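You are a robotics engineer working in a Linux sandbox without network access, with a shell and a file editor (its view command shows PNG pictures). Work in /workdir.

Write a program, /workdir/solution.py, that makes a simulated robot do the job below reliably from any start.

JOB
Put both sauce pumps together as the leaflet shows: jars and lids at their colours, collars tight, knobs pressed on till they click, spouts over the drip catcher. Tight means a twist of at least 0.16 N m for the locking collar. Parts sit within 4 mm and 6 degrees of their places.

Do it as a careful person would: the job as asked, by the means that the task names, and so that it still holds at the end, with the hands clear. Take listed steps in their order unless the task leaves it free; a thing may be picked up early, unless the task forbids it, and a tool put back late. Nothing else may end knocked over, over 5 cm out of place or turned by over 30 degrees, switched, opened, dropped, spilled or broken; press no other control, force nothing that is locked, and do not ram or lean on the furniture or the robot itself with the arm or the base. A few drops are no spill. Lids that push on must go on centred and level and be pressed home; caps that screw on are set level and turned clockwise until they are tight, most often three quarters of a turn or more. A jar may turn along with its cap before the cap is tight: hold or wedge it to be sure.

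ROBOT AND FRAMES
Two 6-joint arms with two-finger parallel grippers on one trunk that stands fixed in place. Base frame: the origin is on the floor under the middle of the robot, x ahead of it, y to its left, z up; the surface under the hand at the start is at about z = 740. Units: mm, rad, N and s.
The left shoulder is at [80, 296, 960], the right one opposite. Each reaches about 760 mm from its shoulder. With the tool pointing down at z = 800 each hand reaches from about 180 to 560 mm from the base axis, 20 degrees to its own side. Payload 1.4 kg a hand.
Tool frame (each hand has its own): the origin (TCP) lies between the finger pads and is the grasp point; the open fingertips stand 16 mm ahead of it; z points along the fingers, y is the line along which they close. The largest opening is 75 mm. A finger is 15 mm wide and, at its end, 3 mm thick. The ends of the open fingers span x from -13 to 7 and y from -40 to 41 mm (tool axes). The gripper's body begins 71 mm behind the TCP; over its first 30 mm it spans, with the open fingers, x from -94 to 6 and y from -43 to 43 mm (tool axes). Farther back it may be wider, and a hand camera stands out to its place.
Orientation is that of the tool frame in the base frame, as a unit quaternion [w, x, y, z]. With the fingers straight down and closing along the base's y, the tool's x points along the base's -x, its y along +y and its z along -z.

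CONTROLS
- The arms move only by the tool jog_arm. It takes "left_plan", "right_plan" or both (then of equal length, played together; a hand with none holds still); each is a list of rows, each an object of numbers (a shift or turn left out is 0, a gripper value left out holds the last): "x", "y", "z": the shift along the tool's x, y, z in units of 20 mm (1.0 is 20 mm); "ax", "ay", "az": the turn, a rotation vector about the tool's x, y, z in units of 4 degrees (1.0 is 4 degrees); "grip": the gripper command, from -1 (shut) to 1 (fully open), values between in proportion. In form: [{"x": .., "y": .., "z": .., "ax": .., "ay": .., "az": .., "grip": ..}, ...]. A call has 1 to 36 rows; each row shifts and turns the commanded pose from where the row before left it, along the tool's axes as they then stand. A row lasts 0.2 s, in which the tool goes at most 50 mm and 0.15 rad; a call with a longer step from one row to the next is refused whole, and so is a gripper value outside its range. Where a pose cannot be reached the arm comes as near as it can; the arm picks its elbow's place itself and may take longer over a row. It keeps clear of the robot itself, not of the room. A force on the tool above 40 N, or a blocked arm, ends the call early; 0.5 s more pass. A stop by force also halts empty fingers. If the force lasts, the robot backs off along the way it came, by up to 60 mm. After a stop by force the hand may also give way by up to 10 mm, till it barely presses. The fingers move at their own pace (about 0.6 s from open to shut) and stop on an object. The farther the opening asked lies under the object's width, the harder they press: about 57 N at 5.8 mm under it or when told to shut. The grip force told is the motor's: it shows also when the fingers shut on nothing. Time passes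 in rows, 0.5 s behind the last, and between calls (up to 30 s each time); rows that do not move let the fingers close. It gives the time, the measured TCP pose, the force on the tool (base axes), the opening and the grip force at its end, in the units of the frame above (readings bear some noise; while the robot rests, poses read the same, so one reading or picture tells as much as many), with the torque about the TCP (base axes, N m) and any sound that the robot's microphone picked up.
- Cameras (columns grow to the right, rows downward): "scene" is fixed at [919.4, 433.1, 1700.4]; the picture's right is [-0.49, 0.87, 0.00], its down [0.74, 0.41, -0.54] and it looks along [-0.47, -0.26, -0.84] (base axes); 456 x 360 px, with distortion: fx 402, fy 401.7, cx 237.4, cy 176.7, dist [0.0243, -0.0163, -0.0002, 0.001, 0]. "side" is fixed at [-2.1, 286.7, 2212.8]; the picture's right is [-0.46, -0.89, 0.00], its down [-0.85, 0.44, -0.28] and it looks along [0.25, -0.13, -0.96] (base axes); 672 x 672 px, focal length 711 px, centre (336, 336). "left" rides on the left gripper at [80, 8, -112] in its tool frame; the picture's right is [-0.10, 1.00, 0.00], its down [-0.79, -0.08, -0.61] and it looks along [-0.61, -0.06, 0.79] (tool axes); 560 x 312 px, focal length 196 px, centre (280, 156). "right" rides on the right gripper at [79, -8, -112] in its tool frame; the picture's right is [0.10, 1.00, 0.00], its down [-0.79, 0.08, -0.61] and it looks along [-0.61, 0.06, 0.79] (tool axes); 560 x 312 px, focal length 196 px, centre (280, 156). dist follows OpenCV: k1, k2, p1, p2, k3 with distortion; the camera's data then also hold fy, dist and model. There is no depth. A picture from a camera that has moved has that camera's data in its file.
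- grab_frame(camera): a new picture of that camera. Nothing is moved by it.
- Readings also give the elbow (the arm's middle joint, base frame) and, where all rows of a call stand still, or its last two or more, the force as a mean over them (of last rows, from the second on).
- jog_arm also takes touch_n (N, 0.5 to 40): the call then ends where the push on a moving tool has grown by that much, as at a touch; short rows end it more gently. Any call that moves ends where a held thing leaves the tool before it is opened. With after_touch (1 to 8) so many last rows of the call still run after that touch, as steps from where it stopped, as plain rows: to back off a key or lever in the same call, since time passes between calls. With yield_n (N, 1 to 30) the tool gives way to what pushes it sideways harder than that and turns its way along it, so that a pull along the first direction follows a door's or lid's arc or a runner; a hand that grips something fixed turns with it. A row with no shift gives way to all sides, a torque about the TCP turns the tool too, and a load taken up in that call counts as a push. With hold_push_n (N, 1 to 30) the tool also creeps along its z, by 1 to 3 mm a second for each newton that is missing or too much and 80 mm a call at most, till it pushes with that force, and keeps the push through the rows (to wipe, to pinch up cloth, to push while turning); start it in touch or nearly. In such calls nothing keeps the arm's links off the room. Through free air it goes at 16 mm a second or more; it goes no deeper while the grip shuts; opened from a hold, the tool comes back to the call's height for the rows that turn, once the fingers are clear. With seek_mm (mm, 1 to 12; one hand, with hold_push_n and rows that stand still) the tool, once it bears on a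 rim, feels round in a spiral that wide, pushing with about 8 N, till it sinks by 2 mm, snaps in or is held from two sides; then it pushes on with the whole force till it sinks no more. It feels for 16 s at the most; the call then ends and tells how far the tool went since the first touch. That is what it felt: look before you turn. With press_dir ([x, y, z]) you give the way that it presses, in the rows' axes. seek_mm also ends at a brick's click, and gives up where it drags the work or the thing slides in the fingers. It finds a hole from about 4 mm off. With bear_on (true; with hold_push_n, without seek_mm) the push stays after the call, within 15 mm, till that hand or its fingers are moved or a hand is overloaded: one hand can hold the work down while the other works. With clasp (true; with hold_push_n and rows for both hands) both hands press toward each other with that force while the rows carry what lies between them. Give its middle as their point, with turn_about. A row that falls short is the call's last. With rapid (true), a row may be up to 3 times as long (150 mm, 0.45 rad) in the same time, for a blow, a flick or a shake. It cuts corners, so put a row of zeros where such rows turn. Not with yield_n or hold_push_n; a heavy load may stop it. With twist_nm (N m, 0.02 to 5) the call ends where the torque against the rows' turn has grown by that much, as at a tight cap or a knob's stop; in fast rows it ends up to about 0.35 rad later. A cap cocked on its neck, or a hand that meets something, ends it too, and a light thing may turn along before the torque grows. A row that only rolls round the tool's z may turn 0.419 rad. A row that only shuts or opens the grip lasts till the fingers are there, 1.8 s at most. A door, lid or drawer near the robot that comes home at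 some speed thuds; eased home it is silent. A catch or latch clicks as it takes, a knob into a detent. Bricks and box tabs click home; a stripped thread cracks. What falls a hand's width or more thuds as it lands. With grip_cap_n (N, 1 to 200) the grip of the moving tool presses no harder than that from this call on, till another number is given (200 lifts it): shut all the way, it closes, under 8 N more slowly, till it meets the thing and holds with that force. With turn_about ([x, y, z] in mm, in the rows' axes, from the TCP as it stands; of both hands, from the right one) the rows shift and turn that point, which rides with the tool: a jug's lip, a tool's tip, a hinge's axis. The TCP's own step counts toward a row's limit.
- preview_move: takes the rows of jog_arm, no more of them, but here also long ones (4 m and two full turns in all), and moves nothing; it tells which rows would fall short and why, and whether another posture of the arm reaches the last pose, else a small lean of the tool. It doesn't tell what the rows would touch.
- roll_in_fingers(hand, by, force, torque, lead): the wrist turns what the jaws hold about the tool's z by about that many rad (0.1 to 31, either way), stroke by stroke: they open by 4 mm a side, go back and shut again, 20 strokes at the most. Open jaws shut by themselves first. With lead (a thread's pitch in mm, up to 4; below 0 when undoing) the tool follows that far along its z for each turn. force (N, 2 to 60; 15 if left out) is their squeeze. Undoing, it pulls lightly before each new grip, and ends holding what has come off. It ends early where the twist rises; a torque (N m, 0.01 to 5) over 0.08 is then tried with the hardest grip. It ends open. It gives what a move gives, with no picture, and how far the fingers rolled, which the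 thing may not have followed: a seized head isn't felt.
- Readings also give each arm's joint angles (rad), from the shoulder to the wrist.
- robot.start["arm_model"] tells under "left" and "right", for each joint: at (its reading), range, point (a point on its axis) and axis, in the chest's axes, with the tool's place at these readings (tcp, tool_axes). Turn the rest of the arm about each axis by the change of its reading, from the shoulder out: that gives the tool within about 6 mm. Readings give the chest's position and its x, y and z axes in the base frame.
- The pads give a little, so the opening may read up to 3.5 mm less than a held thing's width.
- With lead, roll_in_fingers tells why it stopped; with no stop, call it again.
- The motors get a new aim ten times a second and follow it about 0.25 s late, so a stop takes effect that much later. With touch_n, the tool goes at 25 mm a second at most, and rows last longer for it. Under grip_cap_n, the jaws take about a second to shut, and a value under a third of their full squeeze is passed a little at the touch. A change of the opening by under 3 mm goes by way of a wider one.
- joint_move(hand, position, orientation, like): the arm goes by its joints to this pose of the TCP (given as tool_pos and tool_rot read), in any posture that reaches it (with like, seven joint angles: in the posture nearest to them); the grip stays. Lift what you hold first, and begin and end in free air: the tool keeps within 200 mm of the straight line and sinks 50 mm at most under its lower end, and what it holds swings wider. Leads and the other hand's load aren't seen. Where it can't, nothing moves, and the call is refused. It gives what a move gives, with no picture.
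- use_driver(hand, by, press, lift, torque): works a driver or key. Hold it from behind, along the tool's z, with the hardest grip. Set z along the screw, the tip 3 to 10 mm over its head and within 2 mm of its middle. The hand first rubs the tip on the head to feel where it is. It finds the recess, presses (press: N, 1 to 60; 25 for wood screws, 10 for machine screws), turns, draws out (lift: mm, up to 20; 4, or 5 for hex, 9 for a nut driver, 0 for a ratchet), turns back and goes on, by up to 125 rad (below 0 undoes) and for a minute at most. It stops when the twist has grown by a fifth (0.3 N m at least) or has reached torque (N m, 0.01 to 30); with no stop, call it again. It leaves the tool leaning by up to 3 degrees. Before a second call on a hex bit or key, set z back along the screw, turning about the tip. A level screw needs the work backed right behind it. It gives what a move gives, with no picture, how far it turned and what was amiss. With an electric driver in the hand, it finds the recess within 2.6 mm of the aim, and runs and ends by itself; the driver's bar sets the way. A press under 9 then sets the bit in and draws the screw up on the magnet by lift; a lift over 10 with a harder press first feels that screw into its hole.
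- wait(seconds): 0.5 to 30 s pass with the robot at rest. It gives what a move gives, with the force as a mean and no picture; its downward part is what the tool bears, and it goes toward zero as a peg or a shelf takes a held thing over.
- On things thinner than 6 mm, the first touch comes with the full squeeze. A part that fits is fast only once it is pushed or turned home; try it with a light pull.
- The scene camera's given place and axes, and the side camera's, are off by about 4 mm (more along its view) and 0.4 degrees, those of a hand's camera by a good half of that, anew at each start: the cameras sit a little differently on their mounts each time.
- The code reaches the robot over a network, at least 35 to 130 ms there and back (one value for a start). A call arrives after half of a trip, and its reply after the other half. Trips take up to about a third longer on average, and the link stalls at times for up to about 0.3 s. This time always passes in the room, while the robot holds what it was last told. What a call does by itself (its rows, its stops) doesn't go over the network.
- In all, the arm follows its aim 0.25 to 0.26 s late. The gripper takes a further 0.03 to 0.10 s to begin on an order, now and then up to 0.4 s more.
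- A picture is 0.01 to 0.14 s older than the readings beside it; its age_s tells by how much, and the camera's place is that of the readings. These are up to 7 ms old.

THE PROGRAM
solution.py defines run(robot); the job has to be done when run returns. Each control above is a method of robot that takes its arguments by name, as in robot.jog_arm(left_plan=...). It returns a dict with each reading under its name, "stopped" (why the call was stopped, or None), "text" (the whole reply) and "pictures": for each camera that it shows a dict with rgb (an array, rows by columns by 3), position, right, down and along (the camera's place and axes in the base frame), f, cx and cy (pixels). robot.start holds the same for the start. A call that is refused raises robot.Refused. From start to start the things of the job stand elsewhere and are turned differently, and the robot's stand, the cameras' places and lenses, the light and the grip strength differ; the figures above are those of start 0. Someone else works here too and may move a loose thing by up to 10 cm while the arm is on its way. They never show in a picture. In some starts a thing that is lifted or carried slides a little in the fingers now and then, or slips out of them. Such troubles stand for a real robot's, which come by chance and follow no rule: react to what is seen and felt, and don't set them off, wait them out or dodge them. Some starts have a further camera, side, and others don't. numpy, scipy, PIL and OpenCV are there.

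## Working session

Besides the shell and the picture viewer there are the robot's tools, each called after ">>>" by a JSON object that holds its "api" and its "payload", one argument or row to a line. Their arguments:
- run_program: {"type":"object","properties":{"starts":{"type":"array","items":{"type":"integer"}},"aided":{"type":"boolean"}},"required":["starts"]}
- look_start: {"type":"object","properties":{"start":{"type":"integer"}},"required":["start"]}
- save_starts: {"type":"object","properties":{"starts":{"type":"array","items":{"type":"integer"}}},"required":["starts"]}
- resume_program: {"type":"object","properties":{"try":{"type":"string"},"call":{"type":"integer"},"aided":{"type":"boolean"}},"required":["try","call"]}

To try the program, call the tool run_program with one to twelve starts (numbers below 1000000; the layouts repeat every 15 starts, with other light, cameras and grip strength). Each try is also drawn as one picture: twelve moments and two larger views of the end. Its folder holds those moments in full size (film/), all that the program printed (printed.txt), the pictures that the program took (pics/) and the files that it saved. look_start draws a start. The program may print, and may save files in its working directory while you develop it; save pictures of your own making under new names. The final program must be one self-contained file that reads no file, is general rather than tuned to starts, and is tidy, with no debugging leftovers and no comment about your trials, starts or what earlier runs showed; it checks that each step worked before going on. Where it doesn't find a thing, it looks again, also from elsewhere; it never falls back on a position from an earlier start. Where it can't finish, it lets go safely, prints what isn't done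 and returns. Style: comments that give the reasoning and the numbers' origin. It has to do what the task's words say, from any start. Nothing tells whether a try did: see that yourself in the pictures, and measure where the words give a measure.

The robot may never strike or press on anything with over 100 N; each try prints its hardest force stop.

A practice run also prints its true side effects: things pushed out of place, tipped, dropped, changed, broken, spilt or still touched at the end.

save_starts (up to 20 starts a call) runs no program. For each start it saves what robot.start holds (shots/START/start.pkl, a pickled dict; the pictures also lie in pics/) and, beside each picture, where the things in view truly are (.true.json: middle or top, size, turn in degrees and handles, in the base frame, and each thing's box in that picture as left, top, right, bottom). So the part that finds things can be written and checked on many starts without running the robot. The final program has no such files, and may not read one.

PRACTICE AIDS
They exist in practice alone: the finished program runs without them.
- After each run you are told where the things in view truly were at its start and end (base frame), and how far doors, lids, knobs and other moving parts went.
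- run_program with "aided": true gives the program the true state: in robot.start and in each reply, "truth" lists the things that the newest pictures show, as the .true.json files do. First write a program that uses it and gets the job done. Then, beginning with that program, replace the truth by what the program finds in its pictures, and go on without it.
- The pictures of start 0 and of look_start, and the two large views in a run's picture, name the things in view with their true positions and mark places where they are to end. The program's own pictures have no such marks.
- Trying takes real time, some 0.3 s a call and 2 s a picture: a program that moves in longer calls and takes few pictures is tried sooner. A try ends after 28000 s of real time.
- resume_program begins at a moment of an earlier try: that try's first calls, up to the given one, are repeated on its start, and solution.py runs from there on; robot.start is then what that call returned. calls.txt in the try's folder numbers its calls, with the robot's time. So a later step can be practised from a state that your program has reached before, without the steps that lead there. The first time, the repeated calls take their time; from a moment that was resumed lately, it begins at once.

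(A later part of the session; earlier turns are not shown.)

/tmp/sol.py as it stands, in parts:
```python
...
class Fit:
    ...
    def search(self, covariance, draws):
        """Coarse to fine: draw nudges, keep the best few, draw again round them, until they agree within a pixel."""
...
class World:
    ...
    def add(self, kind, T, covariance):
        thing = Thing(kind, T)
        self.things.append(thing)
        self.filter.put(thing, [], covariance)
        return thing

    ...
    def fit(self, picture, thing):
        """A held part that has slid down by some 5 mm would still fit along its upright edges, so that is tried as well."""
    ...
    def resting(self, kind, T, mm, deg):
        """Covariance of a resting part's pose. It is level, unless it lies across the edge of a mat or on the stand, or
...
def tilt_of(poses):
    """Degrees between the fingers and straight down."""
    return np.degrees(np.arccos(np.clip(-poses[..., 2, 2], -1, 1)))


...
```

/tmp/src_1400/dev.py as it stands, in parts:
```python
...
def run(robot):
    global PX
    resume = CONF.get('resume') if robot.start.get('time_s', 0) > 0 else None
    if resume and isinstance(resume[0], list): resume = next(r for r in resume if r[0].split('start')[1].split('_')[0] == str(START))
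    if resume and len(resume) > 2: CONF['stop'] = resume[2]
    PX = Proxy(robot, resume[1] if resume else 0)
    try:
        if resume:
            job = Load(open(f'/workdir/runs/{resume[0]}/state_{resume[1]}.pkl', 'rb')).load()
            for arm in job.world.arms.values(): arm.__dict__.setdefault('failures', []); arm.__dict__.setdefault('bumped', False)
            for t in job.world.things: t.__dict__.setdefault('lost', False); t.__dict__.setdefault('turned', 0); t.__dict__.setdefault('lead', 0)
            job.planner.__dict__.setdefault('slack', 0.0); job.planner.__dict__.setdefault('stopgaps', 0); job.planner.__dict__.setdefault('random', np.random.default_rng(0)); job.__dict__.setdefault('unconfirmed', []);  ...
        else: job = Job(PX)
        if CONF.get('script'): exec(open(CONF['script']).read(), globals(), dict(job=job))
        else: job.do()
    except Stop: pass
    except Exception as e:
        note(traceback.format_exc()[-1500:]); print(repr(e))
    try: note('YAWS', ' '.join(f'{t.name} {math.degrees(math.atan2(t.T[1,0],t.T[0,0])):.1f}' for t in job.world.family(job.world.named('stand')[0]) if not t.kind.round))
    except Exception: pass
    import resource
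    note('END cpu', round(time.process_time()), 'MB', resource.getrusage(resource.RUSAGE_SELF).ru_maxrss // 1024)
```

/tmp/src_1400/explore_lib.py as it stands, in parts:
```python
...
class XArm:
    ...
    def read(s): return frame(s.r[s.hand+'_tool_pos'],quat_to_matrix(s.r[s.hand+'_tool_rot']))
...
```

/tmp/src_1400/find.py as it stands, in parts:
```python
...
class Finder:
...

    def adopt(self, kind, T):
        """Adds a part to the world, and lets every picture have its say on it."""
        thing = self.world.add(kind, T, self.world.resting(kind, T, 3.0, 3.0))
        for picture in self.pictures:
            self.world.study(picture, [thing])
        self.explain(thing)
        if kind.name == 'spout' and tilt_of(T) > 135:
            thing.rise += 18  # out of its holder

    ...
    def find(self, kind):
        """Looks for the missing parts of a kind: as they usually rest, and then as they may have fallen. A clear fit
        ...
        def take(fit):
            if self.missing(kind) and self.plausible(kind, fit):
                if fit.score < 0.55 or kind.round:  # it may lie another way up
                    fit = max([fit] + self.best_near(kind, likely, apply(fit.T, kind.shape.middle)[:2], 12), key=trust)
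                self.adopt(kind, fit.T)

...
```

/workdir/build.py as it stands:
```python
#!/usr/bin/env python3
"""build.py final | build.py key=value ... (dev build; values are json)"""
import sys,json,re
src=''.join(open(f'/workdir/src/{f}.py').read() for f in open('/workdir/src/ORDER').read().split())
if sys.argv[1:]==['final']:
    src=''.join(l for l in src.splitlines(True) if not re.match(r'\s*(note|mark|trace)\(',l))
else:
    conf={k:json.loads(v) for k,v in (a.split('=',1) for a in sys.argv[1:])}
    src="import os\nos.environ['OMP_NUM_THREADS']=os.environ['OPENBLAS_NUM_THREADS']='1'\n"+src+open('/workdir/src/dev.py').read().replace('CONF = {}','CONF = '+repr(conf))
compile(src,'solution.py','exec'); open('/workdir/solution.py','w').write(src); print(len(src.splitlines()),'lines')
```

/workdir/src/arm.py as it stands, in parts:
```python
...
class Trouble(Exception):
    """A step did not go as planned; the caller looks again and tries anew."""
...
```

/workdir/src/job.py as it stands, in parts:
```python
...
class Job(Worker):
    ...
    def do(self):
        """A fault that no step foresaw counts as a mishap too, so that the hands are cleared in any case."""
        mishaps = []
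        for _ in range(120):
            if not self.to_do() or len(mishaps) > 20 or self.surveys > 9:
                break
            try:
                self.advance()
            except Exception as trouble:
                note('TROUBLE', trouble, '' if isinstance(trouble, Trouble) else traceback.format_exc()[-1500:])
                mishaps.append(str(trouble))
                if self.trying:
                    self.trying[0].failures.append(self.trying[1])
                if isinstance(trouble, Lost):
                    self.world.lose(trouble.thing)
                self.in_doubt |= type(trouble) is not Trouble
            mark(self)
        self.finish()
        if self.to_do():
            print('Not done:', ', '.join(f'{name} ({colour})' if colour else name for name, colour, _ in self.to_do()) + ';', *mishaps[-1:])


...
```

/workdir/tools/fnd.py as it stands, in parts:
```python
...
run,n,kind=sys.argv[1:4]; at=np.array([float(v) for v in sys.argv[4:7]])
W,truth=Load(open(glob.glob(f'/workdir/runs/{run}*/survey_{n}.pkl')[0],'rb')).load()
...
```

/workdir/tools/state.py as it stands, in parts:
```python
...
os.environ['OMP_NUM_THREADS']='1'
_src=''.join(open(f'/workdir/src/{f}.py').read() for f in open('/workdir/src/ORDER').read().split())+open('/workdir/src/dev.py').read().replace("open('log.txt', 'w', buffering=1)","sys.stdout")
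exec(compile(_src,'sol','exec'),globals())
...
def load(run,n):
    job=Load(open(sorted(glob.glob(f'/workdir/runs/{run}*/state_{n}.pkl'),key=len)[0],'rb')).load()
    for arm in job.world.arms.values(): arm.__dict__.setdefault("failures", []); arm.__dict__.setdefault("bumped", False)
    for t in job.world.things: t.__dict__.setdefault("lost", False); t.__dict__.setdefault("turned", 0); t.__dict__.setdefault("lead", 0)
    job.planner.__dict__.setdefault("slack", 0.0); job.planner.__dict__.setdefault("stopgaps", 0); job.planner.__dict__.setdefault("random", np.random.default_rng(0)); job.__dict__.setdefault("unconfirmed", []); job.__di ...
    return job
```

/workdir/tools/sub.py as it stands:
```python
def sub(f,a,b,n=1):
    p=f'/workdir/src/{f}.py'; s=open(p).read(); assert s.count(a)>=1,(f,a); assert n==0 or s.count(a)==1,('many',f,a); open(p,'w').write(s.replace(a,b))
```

```bash
cd /workdir; ls runs/043_start92; grep -nE 'body|leaflet|FOUND' runs/043_start92/log.txt | cut -c1-330 | head -40; cat tools/fnd.py; sed -n 1,97p src/parts.py | grep -nE "leaflet|'body'|BODY|LEAF" | cut -c1-260
```

```text
calls.txt
film
film.png
lags.txt
log.txt
looks
pics
printed.txt
solution.py
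state_40.pkl
state_59.pkl
survey_40.pkl
1:  40   58       ~     leaflet [(631, 122, 68, 0.44), (636, 125, 66, 0.42)]
40:  40   58       ~     body [(501, 651, 0, 0.45), (501, 651, 0, 0.45)]
43:  40   58       ~     body [(328, 114, 0, 0.09), (327, 117, 0, 0.07)]
45:  40   58       ~     body [(618, 465, 0, 0.39), (616, 465, 0, 0.36)]
48:  40   58       ~     body [(501, 651, 0, 0.45), (500, 650, 0, 0.35)]
51:  40   58       ~     body [(608, -395, 0, 0.13), (607, -394, 0, 0.13)]
53:  40   58       ~     body [(240, -271, 2, 0.08), (289, -293, 4, 0.07)]
55:  40   58       ~     body [(618, 465, 0, 0.39), (617, 464, 0, 0.28)]
58:  40   58       ~     body [(231, 51, 3, 0.12), (276, 52, 0, 0.12)]
60:  40   58       ~     body [(618, 465, 0, 0.4), (618, 465, 0, 0.4)]
63:  40   58       ~     body [(292, 5, 8, 0.14), (294, 9, 5, 0.14)]
65:  40   58       ~     body [(325, 139, 0, 0.08), (325, 135, 0, 0.07)]
67:  40   58       ~     body [(659, -225, 0, 0.15), (662, -195, 0, 0.12)]
69:  40   58       ~     body [(501, 651, 0, 0.45), (500, 650, 0, 0.35)]
72:  40   58       ~     body [(314, 95, 95, 0.16), (258, 22, 101, 0.16), (258, 20, 101, 0.16), (303, 96, 95, 0.14)]
74:  40   58       ~     body [(223, 87, 93, 0.15), (255, 18, 103, 0.14), (203, 52, 95, 0.13), (290, 119, 95, 0.12)]
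76:  40   58       ~     body [(248, -249, 103, 0.11), (268, -314, 103, 0.09), (296, -235, 99, 0.08), (284, -253, 99, 0.07)]
78:  40   58       ~     body [(598, 460, 97, 0.18), (610, 478, 98, 0.17), (609, 478, 97, 0.16), (606, 469, 98, 0.16)]
80:  40   58       ~     body [(596, -414, 95, 0.18), (597, -415, 95, 0.18), (586, -403, 97, 0.17), (615, -366, 98, 0.14)]
82:  40   58       ~     body [(248, -179, 101, 0.16), (230, -181, 89, 0.15), (251, -144, 87, 0.12), (252, -211, 98, 0.1)]
84:  40   58       ~     body [(365, 73, 97, 0.21), (354, 79, 98, 0.19), (351, 73, 97, 0.18), (312, 96, 95, 0.16)]
86:  40   58       ~     body [(647, -222, 95, 0.15), (648, -220, 95, 0.14), (625, -198, 95, 0.11), (615, -201, 97, 0.11)]
88:  40   58       ~     body [(596, 460, 97, 0.18), (604, 470, 98, 0.17), (610, 477, 98, 0.17), (609, 479, 97, 0.16)]
90:  40   58       ~     body [(388, -328, 108, 0.14), (411, -317, 101, 0.13), (371, -318, 100, 0.13), (346, -415, 97, 0.12)]
92:  40   58       ~     body [(331, -145, 98, 0.1), (332, -128, 95, 0.08), (323, -142, 95, 0.08), (333, -182, 97, 0.07)]
94:  40   58       ~     body [(582, -403, 97, 0.14), (600, -347, 97, 0.13), (597, -340, 95, 0.12), (594, -361, 95, 0.12)]
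96:  40   58       ~     body [(619, 464, 0, 0.39), (619, 464, 0, 0.39)]
178:  40   58 FOUND in 32 missing [] loose redjar(374,503)t0 yellowjar(344,683)t0 redlid(327,344)t0 yellowlid(469,342)t0 stand(437,180)t0 catcher(286,504)t0 body(496,650)t0 body(614,465)t0 collar(269,-284)t16 collar(271,-169)t0 knob(389,-354)t0 knob(366,-156)t0 plunger(502,-6)t0 plunger(502,-76)t0 spout(662,-216)t95 spout(582,-3
"""fnd.py run call kind x y z : rerun the finder on a saved survey, trace one kind, and crop all pictures round a point"""
from state import *
run,n,kind=sys.argv[1:4]; at=np.array([float(v) for v in sys.argv[4:7]])
W,truth=Load(open(glob.glob(f'/workdir/runs/{run}*/survey_{n}.pkl')[0],'rb')).load()
CONF['trace']=0; _f=Finder.find
def find(s,k):
    CONF['trace']=k.name==kind
    if k.name==kind and len(at):
        ims=[]
        for p in s.pictures:
            c=apply(inv(p.T),at[None])
            if p.shows(c)[0]:
                u,v=p.project(c)[0]; r=max(int(3*k.shape.radius*p.f/c[0,2]),14)
                get=lambda im: cv2.resize(cv2.getRectSubPix(im,(2*r,2*r),(u,v)),(200,200),interpolation=cv2.INTER_CUBIC)
                t=(255*p.tint(k.tint)).astype(np.uint8); b=(255*p.tint('bright')).astype(np.uint8)
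                im=np.vstack([get(p.rgb),get(np.dstack([t,b,np.uint8(s.explained[p])*200]))]); cv2.putText(im,f'{p.arm.hand[0]} {np.linalg.norm(c):.0f}',(3,15),0,.5,(255,0,0),2); ims.append((np.linalg.norm(c),im))
        ims=[im for _,im in sorted(ims,key=lambda a:a[0])[:8]]
        cv2.imwrite('/workdir/view/a.png',np.hstack(ims)[...,::-1])
        print('direct'); s.best_near(k,k.rests,at[:2],8); print('search')
    _f(s,k); CONF['trace']=0
Finder.find=find
Finder(W).find_all()
23:BODY = Shape([prism(0, 0, 23, 48, 0, 7.3, 8), disc(0, BARREL_Y, 14.8, 7.3, 104), disc(0, RISER_Y, 9.5, 7.3, 92.3)],
56:LEAFLET = Shape([prism(0, 0, 210, 149.5, -2, 0)], step=8.0,
81:FIXED = ('small mat', 'lid mat', 'leaflet')
85:    Kind('leaflet', 1, LEAFLET, 'grey', [(lifted(142, rot_x(66)), 360)], step=10.0, least_score=0.3),
91:    Kind('body', 2, BODY, 'grey', [(LEVEL, 360)], [(R, 360) for R in (rot_y(95), rot_y(-95), rot_x(97), rot_x(-98))], step=3.0),
```

```bash
cd /workdir; sed -n 1,5p runs/043_start92/log.txt | cut -c1-200; sed -n 38,100p runs/043_start92/log.txt | grep -E -A1 'body \[\((501|618|619)' | cut -c1-200; grep -n "least_score" src/parts.py | cut -c1-200 | head; cd tools; python3 fnd.py 043_start92 40 body 614 465 790 2>&1 | head -20 | cut -c1-200
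```

```text
  40   58       ~     leaflet [(631, 122, 68, 0.44), (636, 125, 66, 0.42)]
  40   58       ~       tint 0.51
  40   58       ~ [368. 512.] 0.59
  40   58       ~     red jar [(372, 502, 0, 0.44), (372, 502, 0, 0.44)]
  40   58       ~       tint 0.81
  40   58       ~     body [(501, 651, 0, 0.45), (501, 651, 0, 0.45)]
  40   58       ~       tint 0.76
--
  40   58       ~     body [(618, 465, 0, 0.39), (616, 465, 0, 0.36)]
  40   58       ~       tint 0.66
--
  40   58       ~     body [(501, 651, 0, 0.45), (500, 650, 0, 0.35)]
  40   58       ~       tint 0.76
--
  40   58       ~     body [(618, 465, 0, 0.39), (617, 464, 0, 0.28)]
  40   58       ~       tint 0.66
--
  40   58       ~     body [(618, 465, 0, 0.4), (618, 465, 0, 0.4)]
  40   58       ~       tint 0.66
--
  40   58       ~     body [(501, 651, 0, 0.45), (500, 650, 0, 0.35)]
  40   58       ~       tint 0.76
--
  40   58       ~     body [(619, 464, 0, 0.39), (619, 464, 0, 0.39)]
  40   58       ~       tint 0.66
65:    def __init__(self, name, count, shape, tint, rests, falls=(), round_=False, step=4.0, least_score=0.38):
68:        self.least_score = least_score  # the share of its edges that a picture has to show
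85:    Kind('leaflet', 1, LEAFLET, 'grey', [(lifted(142, rot_x(66)), 360)], step=10.0, least_score=0.3),
86:    *[Kind(colour + ' jar', 1, JAR, colour, [(LEVEL, 180)], [(rot_y(90), 360), (rot_x(90), 360)], least_score=0.3)
90:    Kind('catcher', 1, CATCHER, 'dark', [(LEVEL, 180)], least_score=0.35),
95:    Kind('spout', 2, SPOUT, 'grey', [(lifted(10.8, rot_y(s * 95)), 360) for s in (-1, 1)], step=3.0, least_score=0.35),
direct
   0    0       ~     body [(618, 465, 0, 0.4), (618, 465, 0, 0.4)]
   0    0       ~       tint 0.66
search
   0    0       ~ [476. 624.] 0.31
   0    0       ~     body [(501, 651, 0, 0.45), (501, 651, 0, 0.45)]
   0    0       ~       tint 0.76
   0    0       ~ [288.  68.] 0.27
   0    0       ~     body [(328, 114, 0, 0.09), (327, 117, 0, 0.07)]
   0    0       ~ [588. 452.] 0.27
   0    0       ~     body [(618, 465, 0, 0.39), (616, 465, 0, 0.36)]
   0    0       ~       tint 0.66
   0    0       ~ [492. 660.] 0.26
   0    0       ~     body [(501, 651, 0, 0.45), (500, 650, 0, 0.35)]
   0    0       ~       tint 0.76
   0    0       ~ [ 564. -360.] 0.26
   0    0       ~     body [(608, -395, 0, 0.13), (607, -394, 0, 0.13)]
   0    0       ~ [ 280. -284.] 0.23
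   0    0       ~     body [(240, -271, 2, 0.08), (289, -293, 4, 0.07)]
   0    0       ~ [664. 496.] 0.22
```

View /workdir/view/a.png

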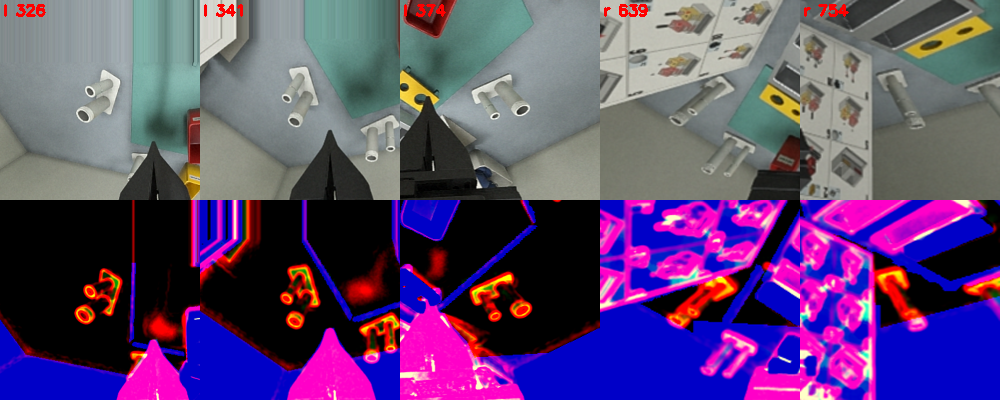

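```bash
cd /workdir; grep -n "least_score" src/{view,world,find,plan,seats,skills,job}.py | cut -c1-220; cat tools/scores.py | head -30; grep -lE "~ +body \[" runs/*/log.txt | wc -l; ls runs/0[34]*/survey_*.pkl | wc -l; sed -n 280,319p src/view.py; nproc
```

```text
src/world.py:166:                fit.good = fit.count > 20 and fit.score > thing.kind.least_score and fit.surprise < 5
src/find.py:135:        if fit.score < kind.least_score:
src/find.py:197:                if trust(fit) > kind.least_score + 0.12:
src/find.py:202:                if rests is kind.falls or trust(fit) > kind.least_score + 0.05:
src/find.py:246:                if fit.count and fit.score < thing.kind.least_score + 0.04:
src/skills.py:121:        if spout.lead > -0.07 or rival.score < spout.kind.least_score + 0.1:
src/skills.py:131:        if not fit.good or fit.score < thing.kind.least_score + 0.1:
src/skills.py:151:            if fit.count > 25 and fit.score < 0.45 * thing.kind.least_score:  # polished parts may show faintly
import sys,glob,re,collections,numpy as np
S=collections.defaultdict(list)
for pat in sys.argv[1:]:
  for f in glob.glob(f'/workdir/runs/{pat}*/log.txt'):
    for l in open(f):
        if '   fit ' in l:
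            for m in re.finditer(r'([a-z]+(?: [a-z]+)?):([\d.]+)/(\d+)',l.split('fit ',1)[1]):
                if int(m[3])>25: S[m[1]].append(float(m[2]))
for k,v in S.items(): print(k.ljust(11),len(v),np.percentile(v,[0,2,10,50,90]).round(2))
7
228
                if round_ >= 3:
                    steps = np.vstack([best[:1], best[0] + 0.7 * (steps - steps.mean(0))])
            self.T = nudge(self.T, steps[0])
            if np.abs(across @ steps[0]).max() < 6:
                return
            root, draws = root * 0.35, 400

    def refine(self):
        """Least squares on the nearest edges, with less and less patience for those far off."""
        most = 500 if len(self.views) == 1 else 250
        self.seen = [(cue, C) for picture, C, others in self.views
                     for cue in cues(picture, self.shape, C @ self.T, others, most) if type(cue) is not Core]
        if not self.seen:
            return
        territory = [e.territory() for e, _ in self.seen]
        slack = np.hstack([np.full(len(e.p), e.slack) for e, _ in self.seen])
        for reach in (2.5, 2, 1.5, 1.5, 1.5):
            off, worth = np.hstack([e.match(reach + round(2 * e.slack) / 2, t if reach < 2.5 else None)
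                                    for (e, _), t in zip(self.seen, territory)])
            A, weight = np.vstack([e.across for e, _ in self.seen]), np.hstack([e.weight for e, _ in self.seen])
            step = np.zeros(6)
            for _ in range(3):
                w = weight * worth / (1 + ((off - A @ step) / (0.4 * reach + 1.5 * slack)) ** 2) ** 2
                # Neighbouring points err alike (bevels, blur), so a whole part is trusted like 40 points of 0.5 pixel.
                w *= min(0.4, 40 * len(self.views) / max(w.sum(), 1)) / (0.5 + slack) ** 2
                H, g = (A.T * w) @ A, (A.T * w) @ off
                step = np.linalg.solve(H + self.prior, g - self.prior @ gap(self.guess, self.T))
            self.T = nudge(self.T, step)
            for e, C in self.seen:
                e.place(C @ self.T)
        self.information, self.pull = H, g - H @ step
        self.found = worth * np.exp(-0.5 * ((off - A @ step) / (0.8 + slack)) ** 2)
        self.count = float(weight.sum())
        self.score = float(weight @ self.found) / self.count
        self.surprise = math.sqrt(gap(self.guess, self.T) @ self.prior @ gap(self.guess, self.T))


def agreement(edges, steps, blur):
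    """Mean agreement of several pictures' edges with the shape's after each of the nudges."""
    return sum(e.scores(steps, blur) for e in edges) / sum(e.weight.sum() for e in edges)
2
```

```bash
cd /workdir; sed -n 1,175p src/skills.py | grep -v "^\s*note(" | cut -c1-190
```

```text
# ---------------------------------------------------------------- what a hand does

def tool_at(hand, bearing, radius, height, tilt, roll=0):
    """A tool pose by its bearing (outward) and distance from the arm's axis, its tilt away from it, and its roll."""
    R = rot_z(bearing * SIDE[hand])
    return frame(arm_base(hand) * [1, 1, 0] + R @ [radius, 0, height], R @ rot_y(-tilt) @ rot_z(roll * SIDE[hand]) @ DOWN)


CLICKS = {'snap', 'click'}
PARKED = (20, 270, 980, 0, 0)
# Views that between them show all of the table that the arms reach, from above anything that stands on it.
SURVEY = {'left': [(50, 330, 950, 20, -90), (20, 365, 950, 0, -60), (-5, 355, 950, 0, -55), (-25, 390, 950, 5, -90), (-30, 300, 960, -10, 0),
                   (0, 360, 950, 0, 60), (20, 420, 950, 5, 85), (20, 435, 960, 15, 45), PARKED],
          'right': [(-35, 470, 950, 10, -85), (-20, 390, 950, 5, -90), (-15, 370, 950, 0, -65), (-20, 420, 950, 10, 0), (-40, 300, 950, -12, 0),
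                    (5, 350, 950, 0, 65), (10, 330, 950, 0, 90), (-20, 400, 950, 5, 90), PARKED]}


class Worker:
    """Picks parts up, carries them and puts them in place, looking before each step and checking after it."""

    def __init__(self, robot):
        self.world = World(robot)
        self.planner = Planner(self.world)
        self.surveys, self.legs = 0, {}
        self.in_doubt = True  # whether the table has to be looked over before anything else
        self.unconfirmed = []  # seats where the hand felt a part go in, but the pictures did not bear it out
        self.trying = None  # the arm and tool pose that get the blame if something fails now

    def move(self, arm, T, opening=None):
        if not arm.sure:
            arm.resync()
        arm.parked = False
        path = self.planner.route(arm, T, opening or 0)
        if path:
            arm.follow(path, opening, still=1)

    def park(self, arm):
        if not arm.parked:
            self.move(arm, tool_at(arm.hand, *PARKED))
            arm.parked = True

    def travel(self, arm, T, opening=None):
        """The other arm is parked first, unless it is holding a part out."""
        other = self.world.other(arm)
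        if not other.held:
            self.park(other)
        self.move(arm, T, opening)

    def survey(self):
        """Looks over the table and finds what is not accounted for. The views differ from one survey to the next, and
        an arm that has just missed something adds its close view of the spot."""
        world, random = self.world, np.random.default_rng(self.surveys)
        world.forget_pictures()
        for arm in world.arms.values():
            if self.surveys and not arm.parked:
                world.look(arm)
        for hand, arm in world.arms.items():
            for view in SURVEY[hand]:
                view = view + min(self.surveys, 1) * random.uniform(-1, 1, 5) * [8, 20, 0, 6, 20]
                poses = (tool_at(hand, *(view + k * np.array([-1.5, -4, 12, 0, 0]))) for k in range(8))
                T = next((T for T in poses if self.planner.room(placed(T, hand_points(0)))[0] > 25 and arm.awkwardness(T) < np.inf), None)
                if T is not None:
                    self.travel(arm, T, 0)
                    world.look(arm)
        self.surveys += 1
        Finder(world).find_all()
        world.forget_pictures()

    def take_stock(self):
        """Surveys the table. A part that was felt to go in, and that two surveys find nowhere else, must be in its seat.
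        A find at a place where the hand has twice looked in vain does not count against that."""
        def real(kind):
            return [t for t in world.named(kind.name) if t.parent or world.missed(kind, t.T) < 2]

        def unaccounted():
            return next((seat for seat in self.unconfirmed if len(real(seat.kind)) < seat.kind.count
                         and not any(t.parent is seat.parent for t in real(seat.kind))), None)

        world = self.world
        self.survey()
        if unaccounted():
            self.survey()
        for seat in iter(unaccounted, None):
            print(f'A {seat.kind.name} could not be seen in its place, but it went in by feel and lies nowhere else.')
            for phantom in set(world.named(seat.kind.name)) - set(real(seat.kind)):
                world.remove(phantom)
            seat.take(world, world.add(seat.kind, seat.parent.T @ seat.local, variances(0, 0)))
        self.in_doubt = False

    def see(self, arm, *things):
        """Takes a picture and fits the things in it, along with the nearest mat, which tells how the hand leans."""
        world = self.world
        picture = world.look(arm)
        mat = min(world.mats(), key=lambda m: np.linalg.norm(m.T[:3, 3] - arm.pose()[:3, 3]))
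        fits = world.study(picture, {mat: 0, **dict.fromkeys(things)})
        world.forget_pictures()
        for thing, fit in fits.items():
            if not fit.good and blind(arm, arm.pose(), apply(thing.pose(), thing.shape.middle)):
                fit.count = 0  # that it is not seen tells nothing
        return fits

    def locate(self, arm, thing):
        """Makes sure that a loose thing still lies where it is thought to. Where the robot hides it, the grip has to tell."""
        fit = self.see(arm, thing)[thing]
        if thing.name == 'spout' and fit.count and self.turn_about(thing, fit):
            fit = self.see(arm, thing)[thing]
        if not fit.good and not blind(arm, arm.pose(), apply(thing.T, thing.shape.middle)):
            self.search_wider(arm, thing)

    def turn_about(self, spout, fit):
        """The legs of a lying spout are nearly alike, so each close look has a vote on which is the inlet. The right
        way round scores about 0.1 more. Tells whether the vote has gone the other way."""
        world = self.world
        if spout.T[2, 3] > TABLE + 40 or tilt_of(spout.T) > 135:
            return False
        rival = Fit(fit.views, spout.shape, fit.T @ END_FOR_END, variances(3, 6))
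        spout.lead += fit.score - rival.score
        if spout.lead > -0.07 or rival.score < spout.kind.least_score + 0.1:
            return False
        T, spout.lead = world.laid_flat(spout.kind, fit.views[0][0].T @ rival.T), 0.0
        world.put(spout, T, world.resting(spout.kind, T, 3, 4))
        return True

    def search_wider(self, arm, thing):
        """A wider search has more chances to be fooled, so the thing has to show more clearly in it."""
        self.world.loosen(thing, self.world.resting(thing.kind, thing.T, 8, 5))
        fit = self.see(arm, thing)[thing]
        if not fit.good or fit.score < thing.kind.least_score + 0.1:
            raise Lost(thing)

    def reach_for(self, leg, doubt):
        """Brings the open fingers round the part, whose pose is first put in doubt by that covariance."""
        world, thing = self.world, leg.thing
        arm, planned, hold_ = world.arms[leg.hand], thing.T, leg.first_turn @ leg.grip
        arm.sure = False  # small errors of the reckoned command add up, so each job starts from a known one
        self.trying = arm, planned @ hold_
        self.travel(arm, thing.T @ hold_ @ lifted(-BACK), leg.opening)
        world.loosen(thing, doubt)
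        self.locate(arm, thing)
        change = gap(planned @ hold_, thing.T @ hold_)
        if not world.other(arm).held and (np.linalg.norm(change[:3]) > 7 or np.linalg.norm(change[3:]) > 0.12):
            raise Trouble(f'the {thing.name} lies otherwise than planned for')
        try:
            arm.go(*[thing.T @ hold_ @ lifted(-back) for back in (35, 12, 6, 3, 1.2, 0)], pace=12)  # the tips may touch the ground
            fit = self.see(arm, thing)[thing]
            if fit.count > 25 and fit.score < 0.45 * thing.kind.least_score:  # polished parts may show faintly
                self.search_wider(arm, thing)
            arm.settle(thing.T @ hold_, np.array([1.5, 1.5, 1.2]))
            if np.linalg.norm(arm.miss(thing.T @ hold_)) > 5:
                raise Trouble(f'the {arm.hand} hand does not get at the {thing.name}')
        except Trouble:
            self.back_off(arm)
            raise
        return arm

    def grasp(self, leg, doubt):
        world, thing = self.world, leg.thing
        arm = self.reach_for(leg, doubt)
        arm.set_grip(0)
        if not max(leg.width - 5, 0.8) < arm.width < leg.width + 3:
            arm.set_grip(leg.opening)
            self.back_off(arm)
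            raise Lost(thing)
        # The pads have drawn the part to their middle.
        held = inv(arm.pose()) @ thing.T @ leg.first_turn
        world.put(thing, shifted(held, -Y_AXIS * (held @ leg.grip)[1, 3]), variances(0, 0), arm)
        arm.gripped = arm.width
```

```bash
cd /workdir; python3 tools/scores.py 041 040 039 038; sed -n 62,97p src/parts.py | cut -c1-200; python3 - <<'EOF'
import json,glob,numpy as np
last=None
for f in sorted(glob.glob('/workdir/runs/042_start92/pics/*_left.json')):
    d=json.load(open(f)); p=np.array(d['position'])
    if np.linalg.norm(p-[609,469,792])<260: print(f[-13:],p.round())
EOF
python3 - <<'EOF'
import glob,re,collections,numpy as np
S=collections.defaultdict(list)
for f in glob.glob('/workdir/runs/*/log.txt'):
    for l in open(f):
        m=re.search(r'~ +([a-z ]+) \[\((-?\d+), (-?\d+), (\d+), ([\d.]+)\)',l)
        if m: S[m[1]].append(float(m[5]))
for k,v in S.items(): print(k.ljust(11),np.histogram(v,np.arange(0,0.76,0.05))[0])
EOF
```

```text
lid mat     2091 [0.02 0.32 0.46 0.59 0.7 ]
spring      482 [0.15 0.39 0.46 0.58 0.72]
stand       2475 [0.16 0.46 0.55 0.67 0.83]
catcher     244 [0.32 0.43 0.54 0.7  0.79]
red jar     607 [0.14 0.25 0.44 0.54 0.68]
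yellow jar  686 [0.03 0.25 0.4  0.57 0.72]
small mat   3008 [0.34 0.45 0.5  0.59 0.68]
body        2264 [0.07 0.43 0.57 0.72 0.83]
red lid     1064 [0.33 0.44 0.55 0.69 0.77]
yellow lid  1023 [0.22 0.48 0.57 0.69 0.8 ]
ball        387 [0.15 0.39 0.49 0.63 0.77]
plunger     1347 [0.16 0.42 0.5  0.63 0.72]
collar      1489 [0.03 0.41 0.48 0.58 0.68]
knob        532 [0.   0.28 0.41 0.55 0.62]
spout       710 [0.04 0.28 0.43 0.56 0.66]
    ground, and those in which it may land after a fall. With each pose goes the turn about the vertical after which
    it looks the same (0 if it is round)."""

    def __init__(self, name, count, shape, tint, rests, falls=(), round_=False, step=4.0, least_score=0.38):
        self.name, self.count, self.shape, self.tint, self.rests, self.round = name, count, shape, tint, rests, round_
        self.cloud, self.step = shape.surface(step), step
        self.least_score = least_score  # the share of its edges that a picture has to show
        self.falls = [(lifted(-(self.cloud @ R[2]).min(), R), period) for R, period in falls]
        self.holders = {'plunger': PLUNGER_HOLDERS, 'spout': SPOUT_HOLDERS}.get(name, [])
        self.set_down = rests[:2 if name in ('spring', 'spout') else 1]
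        # A spout that is held upright can't be laid flat; it is leant over as far as the hand goes, and let fall the rest.
        self.topples = [(lifted(5.5, rot_y(s * 58)), 360) for s in (-1, 1)] if name == 'spout' else []


def lifted(z, R=None):
    return frame((0, 0, z), R)


LEVEL, UPSIDE_DOWN = np.eye(4), rot_y(180)
FIXED = ('small mat', 'lid mat', 'leaflet')
KINDS = {k.name: k for k in [
    Kind('small mat', 1, SMALL_MAT, 'green', [(LEVEL, 360)]),
    Kind('lid mat', 1, LID_MAT, 'green', [(LEVEL, 360)]),
    Kind('leaflet', 1, LEAFLET, 'grey', [(lifted(142, rot_x(66)), 360)], step=10.0, least_score=0.3),
    *[Kind(colour + ' jar', 1, JAR, colour, [(LEVEL, 180)], [(rot_y(90), 360), (rot_x(90), 360)], least_score=0.3)
      for colour in ('red', 'yellow')],
    *[Kind(colour + ' lid', 1, LID, colour, [(LEVEL, 360), (lifted(12), 360)]) for colour in ('red', 'yellow')],
    Kind('stand', 1, STAND, 'grey', [(LEVEL, 360)]),
    Kind('catcher', 1, CATCHER, 'dark', [(LEVEL, 180)], least_score=0.35),
    Kind('body', 2, BODY, 'grey', [(LEVEL, 360)], [(R, 360) for R in (rot_y(95), rot_y(-95), rot_x(97), rot_x(-98))], step=3.0),
    Kind('collar', 2, COLLAR, 'dark', [(LEVEL, 0)], [(UPSIDE_DOWN, 0), (rot_y(90), 360)], True, 3.0),
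    Kind('knob', 2, KNOB, 'dark', [(LEVEL, 0)], [(UPSIDE_DOWN, 0), (rot_y(90), 360), (rot_y(65), 360)], True, 3.0),
    Kind('plunger', 2, PLUNGER, 'grey', [(LEVEL, 0)], [(rot_y(94.3), 360)], True, 3.0),
    Kind('spout', 2, SPOUT, 'grey', [(lifted(10.8, rot_y(s * 95)), 360) for s in (-1, 1)], step=3.0, least_score=0.35),
    Kind('spring', 2, SPRING, 'grey', [(lifted(22.5), 0), (lifted(10.4, rot_y(90)), 180)], (), True, 3.0, 0.32),
    Kind('ball', 2, BALL, 'grey', [(lifted(7), 0)], (), True, 3.0, 0.32)]}
066_left.json [530. 400. 914.]
072_left.json [533. 398. 944.]
073_left.json [533. 398. 944.]
074_left.json [533. 398. 944.]
leaflet     [0 0 0 0 0 0 0 0 1 0 0 0 0 0 0]
red jar     [0 0 0 0 0 0 0 0 1 1 0 0 0 0 0]
yellow jar  [0 0 0 0 0 0 0 0 0 2 0 0 0 0 0]
red lid     [0 0 0 0 0 0 0 0 0 0 0 1 0 0 0]
yellow lid  [0 0 0 0 0 0 0 0 0 0 0 1 0 0 0]
stand       [0 0 0 0 0 1 0 0 0 2 1 1 0 0 0]
catcher     [0 0 0 0 0 0 0 0 0 0 2 0 0 0 0]
body        [ 0  3 10  5  1  0  0  3  1  3  0  0  0  0  0]
collar      [0 0 0 0 2 0 0 0 0 0 0 0 2 0 2]
knob        [0 0 0 0 0 0 0 0 0 0 0 0 0 2 2]
plunger     [0 0 0 0 0 0 0 0 0 0 1 2 1 0 0]
spout       [0 0 0 4 0 1 0 0 0 0 2 1 0 0 0]
spring      [0 0 0 0 0 0 0 0 0 0 2 2 0 0 0]
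ball        [0 0 0 0 0 0 0 0 0 0 0 0 0 2 2]
```

```bash
cd /workdir; sed -n 1,60p src/world.py | cut -c1-180; grep -n "def add\|def missed\|def lose\|def remove" -A9 src/world.py | cut -c1-180; grep -n "Finder(" src/*.py tools/state.py; grep -n setdefault tools/state.py | cut -c1-250
```

```text
# ---------------------------------------------------------------- where things are

LIFT = 22.0  # mm by which a part is lifted off the ground, and out of the plungers' holders, before it is carried off


class Thing(Node):
    """A part in the room. While it is held, its pose is kept in the frame of that hand's tool."""

    def __init__(self, kind, T):
        super().__init__(T)
        self.kind, self.shape, self.name = kind, kind.shape, kind.name
        self.holder = None
        self.parent = None  # the part that it sits in or on, once it is in its place
        self.lost = False  # it was not where it should be; till the next survey it still counts as an obstacle there
        self.rise = LIFT  # mm that it must go straight up to come free
        self.turned, self.tight = 0.0, False  # degrees by which it has been screwed on, and whether that is enough
        self.lead = 0.0  # how much better it has fitted the pictures than if it lay end for end

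    def pose(self):
        return self.T if self.holder is None else self.holder.pose() @ self.T


class World:
    """The arms, the things and the latest pictures, all tied together in one filter."""

    def __init__(self, robot):
        self.robot, self.filter = robot, Filter()
        self.arms = {hand: Arm(robot, hand) for hand in SIDE}
        self.things, self.pictures = [], []
        self.red_side = None  # the sign of the red pocket's x in the stand's frame
        self.misses = []  # the kinds and places of things that were not there when a hand came for them
        for arm in self.arms.values():
            self.filter.put(arm, [], np.diag(ARM_SPREAD ** 2))
            self.filter.put(arm.mount, [], variances([2.3, 2.3, 3.0], 0.15))
            self.fit_mount(arm, Picture(robot.start['pictures'][arm.hand]))

    def other(self, arm):
        return next(a for a in self.arms.values() if a is not arm)

    def fit_mount(self, arm, picture):
        """The wide open fingers show where the camera sits."""
        fit = Fit([(picture, np.eye(4), [])], Fingers(arm.width), *self.filter.relation(arm.mount, ORIGIN))
        if fit.score > 0.55:
            self.filter.observe(arm.mount, ORIGIN, fit.T, fit.information, fit.pull)

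    def tool_error(self, arm):
        """The terms of the tool pose's error. The wobble is forgotten as the arm leaves the posture it was seen in."""
        kept = np.ones(len(ARM_SPREAD))
        kept[WOBBLE] = math.exp(-np.linalg.norm(arm.q - arm.last_q) / 0.8)
        arm.error, arm.last_q = arm.error * kept, arm.q
        self.filter.put(arm, [(arm, np.diag(kept))], np.diag((1 - kept ** 2) * ARM_SPREAD ** 2))
        return arm.sensitivity()

    def look(self, arm):
        picture = Picture(self.robot.grab_frame(camera=arm.hand)['pictures'][arm.hand])
        error = adjoint(inv(arm.mount.T)) @ self.tool_error(arm)
        picture.T, picture.arm = arm.pose() @ arm.mount.T, arm
        picture.covered = hand_mask(picture, arm.mount.T, arm.width)
69:    def add(self, kind, T, covariance):
70-        thing = Thing(kind, T)
71-        self.things.append(thing)
72-        self.filter.put(thing, [], covariance)
73-        return thing
74-
75:    def remove(self, thing):
76-        self.things.remove(thing)
77-        self.filter.drop(thing)
78-
79-    def put(self, thing, T, covariance, holder=None):
80-        """Starts afresh on a thing's pose: in the room, or in the frame of the holder's tool."""
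81-        if thing.holder:
82-            thing.holder.held = None
83-        thing.T, thing.holder, thing.parent = T, holder, None
84-        if holder:
--
95:    def lose(self, thing):
96-        self.misses.append((thing.kind, apply(thing.T, thing.shape.middle)))
97-        thing.lost = not thing.parent and len(self.family(thing)) == 1
98-
99:    def missed(self, kind, T=None):
100-        """How often a part of this kind has been lost: at about that pose, or anywhere."""
101-        return sum(k is kind and (T is None or math.dist(at, apply(T, kind.shape.middle)) < 15) for k, at in self.misses)
102-
103-    def move(self, thing, T, covariance):
104-        """The thing has been found at another place, with all that rides on it."""
105-        change = T @ inv(thing.T)
106-        for member in self.family(thing):
107-            member.T = change @ member.T
108-        self.loosen(thing, covariance)
src/skills.py:68:        Finder(world).find_all()
11:    for arm in job.world.arms.values(): arm.__dict__.setdefault("failures", []); arm.__dict__.setdefault("bumped", False)
12:    for t in job.world.things: t.__dict__.setdefault("lost", False); t.__dict__.setdefault("turned", 0); t.__dict__.setdefault("lead", 0)
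13:    job.planner.__dict__.setdefault("slack", 0.0); job.planner.__dict__.setdefault("stopgaps", 0); job.planner.__dict__.setdefault("random", np.random.default_rng(0)); job.__dict__.setdefault("unconfirmed", []); job.__dict__.setdefault("draws", 0)
```

```bash
cd /workdir/tools; python3 - <<'EOF'
from sub import sub
sub('world','''        self.lead = 0.0  # how much better it has fitted the pictures than if it lay end for end
''','''        self.lead = 0.0  # how much better it has fitted the pictures than if it lay end for end
        self.least_score = kind.least_score  # lower for a part that showed but faintly when it was found
''')
sub('world','''were not there when a hand came for them
''','''were not there when a hand came for them
        self.sought_in_vain = []  # the name of a part, for each time that it was needed and no survey had found it
''')
sub('world','fit.score > thing.kind.least_score','fit.score > thing.least_score')
sub('skills','rival.score < spout.kind.least_score + 0.1','rival.score < spout.least_score + 0.1')
sub('skills','fit.score < thing.kind.least_score + 0.1:','fit.score < thing.least_score + 0.1:')
sub('skills','0.45 * thing.kind.least_score','0.45 * thing.least_score')
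sub('find','fit.score < thing.kind.least_score + 0.04','fit.score < thing.least_score + 0.04')
sub('find','''    def adopt(self, kind, T):
        """Adds a part to the world, and lets every picture have its say on it."""
        thing = self.world.add(kind, T, self.world.resting(kind, T, 3.0, 3.0))
''','''    def least_score(self, kind):
        """A pale part on a pale table shows few edges, so less is asked of a kind each time that it was sought in vain.
        The lowest demand is still above the 0.2 that a fit to anything else reaches."""
        return kind.least_score * max(0.88 ** self.world.sought_in_vain.count(kind.name), 0.7)

    def adopt(self, kind, fit):
        """Adds a part to the world, and lets every picture have its say on it."""
        thing = self.world.add(kind, fit.T, self.world.resting(kind, fit.T, 3.0, 3.0))
        thing.least_score = min(kind.least_score, 0.75 * fit.score)
''')
sub('find',"if kind.name == 'spout' and tilt_of(T) > 135:","if kind.name == 'spout' and tilt_of(fit.T) > 135:")
sub('find','        if fit.score < kind.least_score:','        if fit.score < self.least_score(kind):')
s=open('/workdir/src/find.py').read()
print(s.count('self.adopt(kind, fit.T)'))
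s=s.replace('self.adopt(kind, fit.T)','self.adopt(kind, fit)')
open('/workdir/src/find.py','w').write(s)
sub('job','''            self.in_doubt = True
            raise Trouble(f'no {name if parent else "stand"} is to be seen')''','''            self.in_doubt = True
            self.world.sought_in_vain.append(name if parent else 'stand')
            raise Trouble(f'no {self.world.sought_in_vain[-1]} is to be seen')''')
sub('job','len(mishaps) > 20 or self.surveys > 9','len(mishaps) > 25 or self.surveys > 13')
s=open('/workdir/src/dev.py').read()
s=s.replace("for t in job.world.things: t.__dict__.setdefault('lost', False);","job.world.__dict__.setdefault('sought_in_vain', [])\n            for t in job.world.things: t.__dict__.setdefault('least_score', t.kind.least_score); t.__dict__.setdefault('lost', False);")
open('/workdir/src/dev.py','w').write(s)
s=open('state.py').read()
s=s.replace('    for t in job.world.things: t.__dict__.setdefault("lost", False);','    job.world.__dict__.setdefault("sought_in_vain", [])\n    for t in job.world.things: t.__dict__.setdefault("least_score", t.kind.least_score); t.__dict__.setdefault("lost", False);')
open('state.py','w').write(s)
s=open('fnd.py').read()
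s=s.replace("CONF['trace']=0; _f","W.__dict__.setdefault('sought_in_vain',[])\nfor t in W.things: t.__dict__.setdefault('least_score',t.kind.least_score)\nCONF['trace']=0; _f")
s+="print([(t.name,round(t.least_score,2)) for t in W.things])\n"
open('fnd.py','w').write(s)
EOF
cd ..; grep -n "adopt(" src/{find,skills,job,plan,world}.py; grep -n "world.add(\|\.add(kind" src/{find,skills,job,plan,world,seats}.py | cut -c1-150; ./build.py calls=1600 minutes=58 trace=0; cd tools; python3 fnd.py 043_start92 40 none 2>&1 | tail -3
```

```text
3
src/find.py:100:    def adopt(self, kind, fit):
src/find.py:197:                self.adopt(kind, fit)
src/find.py:278:                    self.adopt(kind, fit)
src/find.py:281:                    self.adopt(kind, fit)
src/find.py:102:        thing = self.world.add(kind, fit.T, self.world.resting(kind, fit.T, 3.0, 3.0))
src/find.py:129:            self.world.add(KINDS[name], T, variances([15, 15, 0.2], [0.05, 0.05, 4]))
src/skills.py:89:            seat.take(world, world.add(seat.kind, seat.parent.T @ seat.local, variances(0, 0)))
2982 lines
   0    0 FOUND in 36 missing [] loose redjar(374,503)t0 yellowjar(344,683)t0 redlid(327,344)t0 yellowlid(469,342)t0 stand(437,180)t0 catcher(286,504)t0 body(497,650)t0 body(614,465)t0 collar(269,-284)t16 collar(271,-169)t0 knob(389,-354)t0 knob(366,-156)t0 plunger(502,-6)t0 plunger(502,-76)t0 spout(662,-216)t95 spout(582,-346)t95 spring(305,61)t90 spring(249,71)t90 ball(283,84)t0 ball(325,-317)t0
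[('small mat', 0.38), ('lid mat', 0.38), ('leaflet', 0.3), ('red jar', 0.3), ('yellow jar', 0.3), ('red lid', 0.38), ('yellow lid', 0.38), ('stand', 0.38), ('catcher', 0.35), ('body', 0.34), ('body', 0.3), ('collar', 0.38), ('collar', 0.38), ('knob', 0.38), ('knob', 0.38), ('plunger', 0.38), ('plunger', 0.38), ('spout', 0.35), ('spout', 0.35), ('spring', 0.32), ('spring', 0.32), ('ball', 0.32), ('ball', 0.32)]
```

```bash
cd /workdir; ls runs/042_start90/film | tail -4; python3 - <<'EOF'
import cv2,glob,json,numpy as np
ims=[]
for s in (90,94,95,97,98,99,101,102,104):
    f=sorted(glob.glob(f'runs/042_start{s}/pics/*_[lr]*.png'),key=lambda p:int(p.split('/')[-1].split('_')[0]))[-1]
    im=cv2.imread(f); im=cv2.resize(im,(504,281),interpolation=cv2.INTER_CUBIC); cv2.putText(im,str(s),(5,20),0,.7,(0,0,255),2); ims.append(im)
cv2.imwrite('view/a.png',np.vstack([np.hstack(ims[i:i+3]) for i in (0,3,6)]))
EOF
```

```text
08_698s.png
09_909s.png
10_1008s.png
11_1139s.png
```

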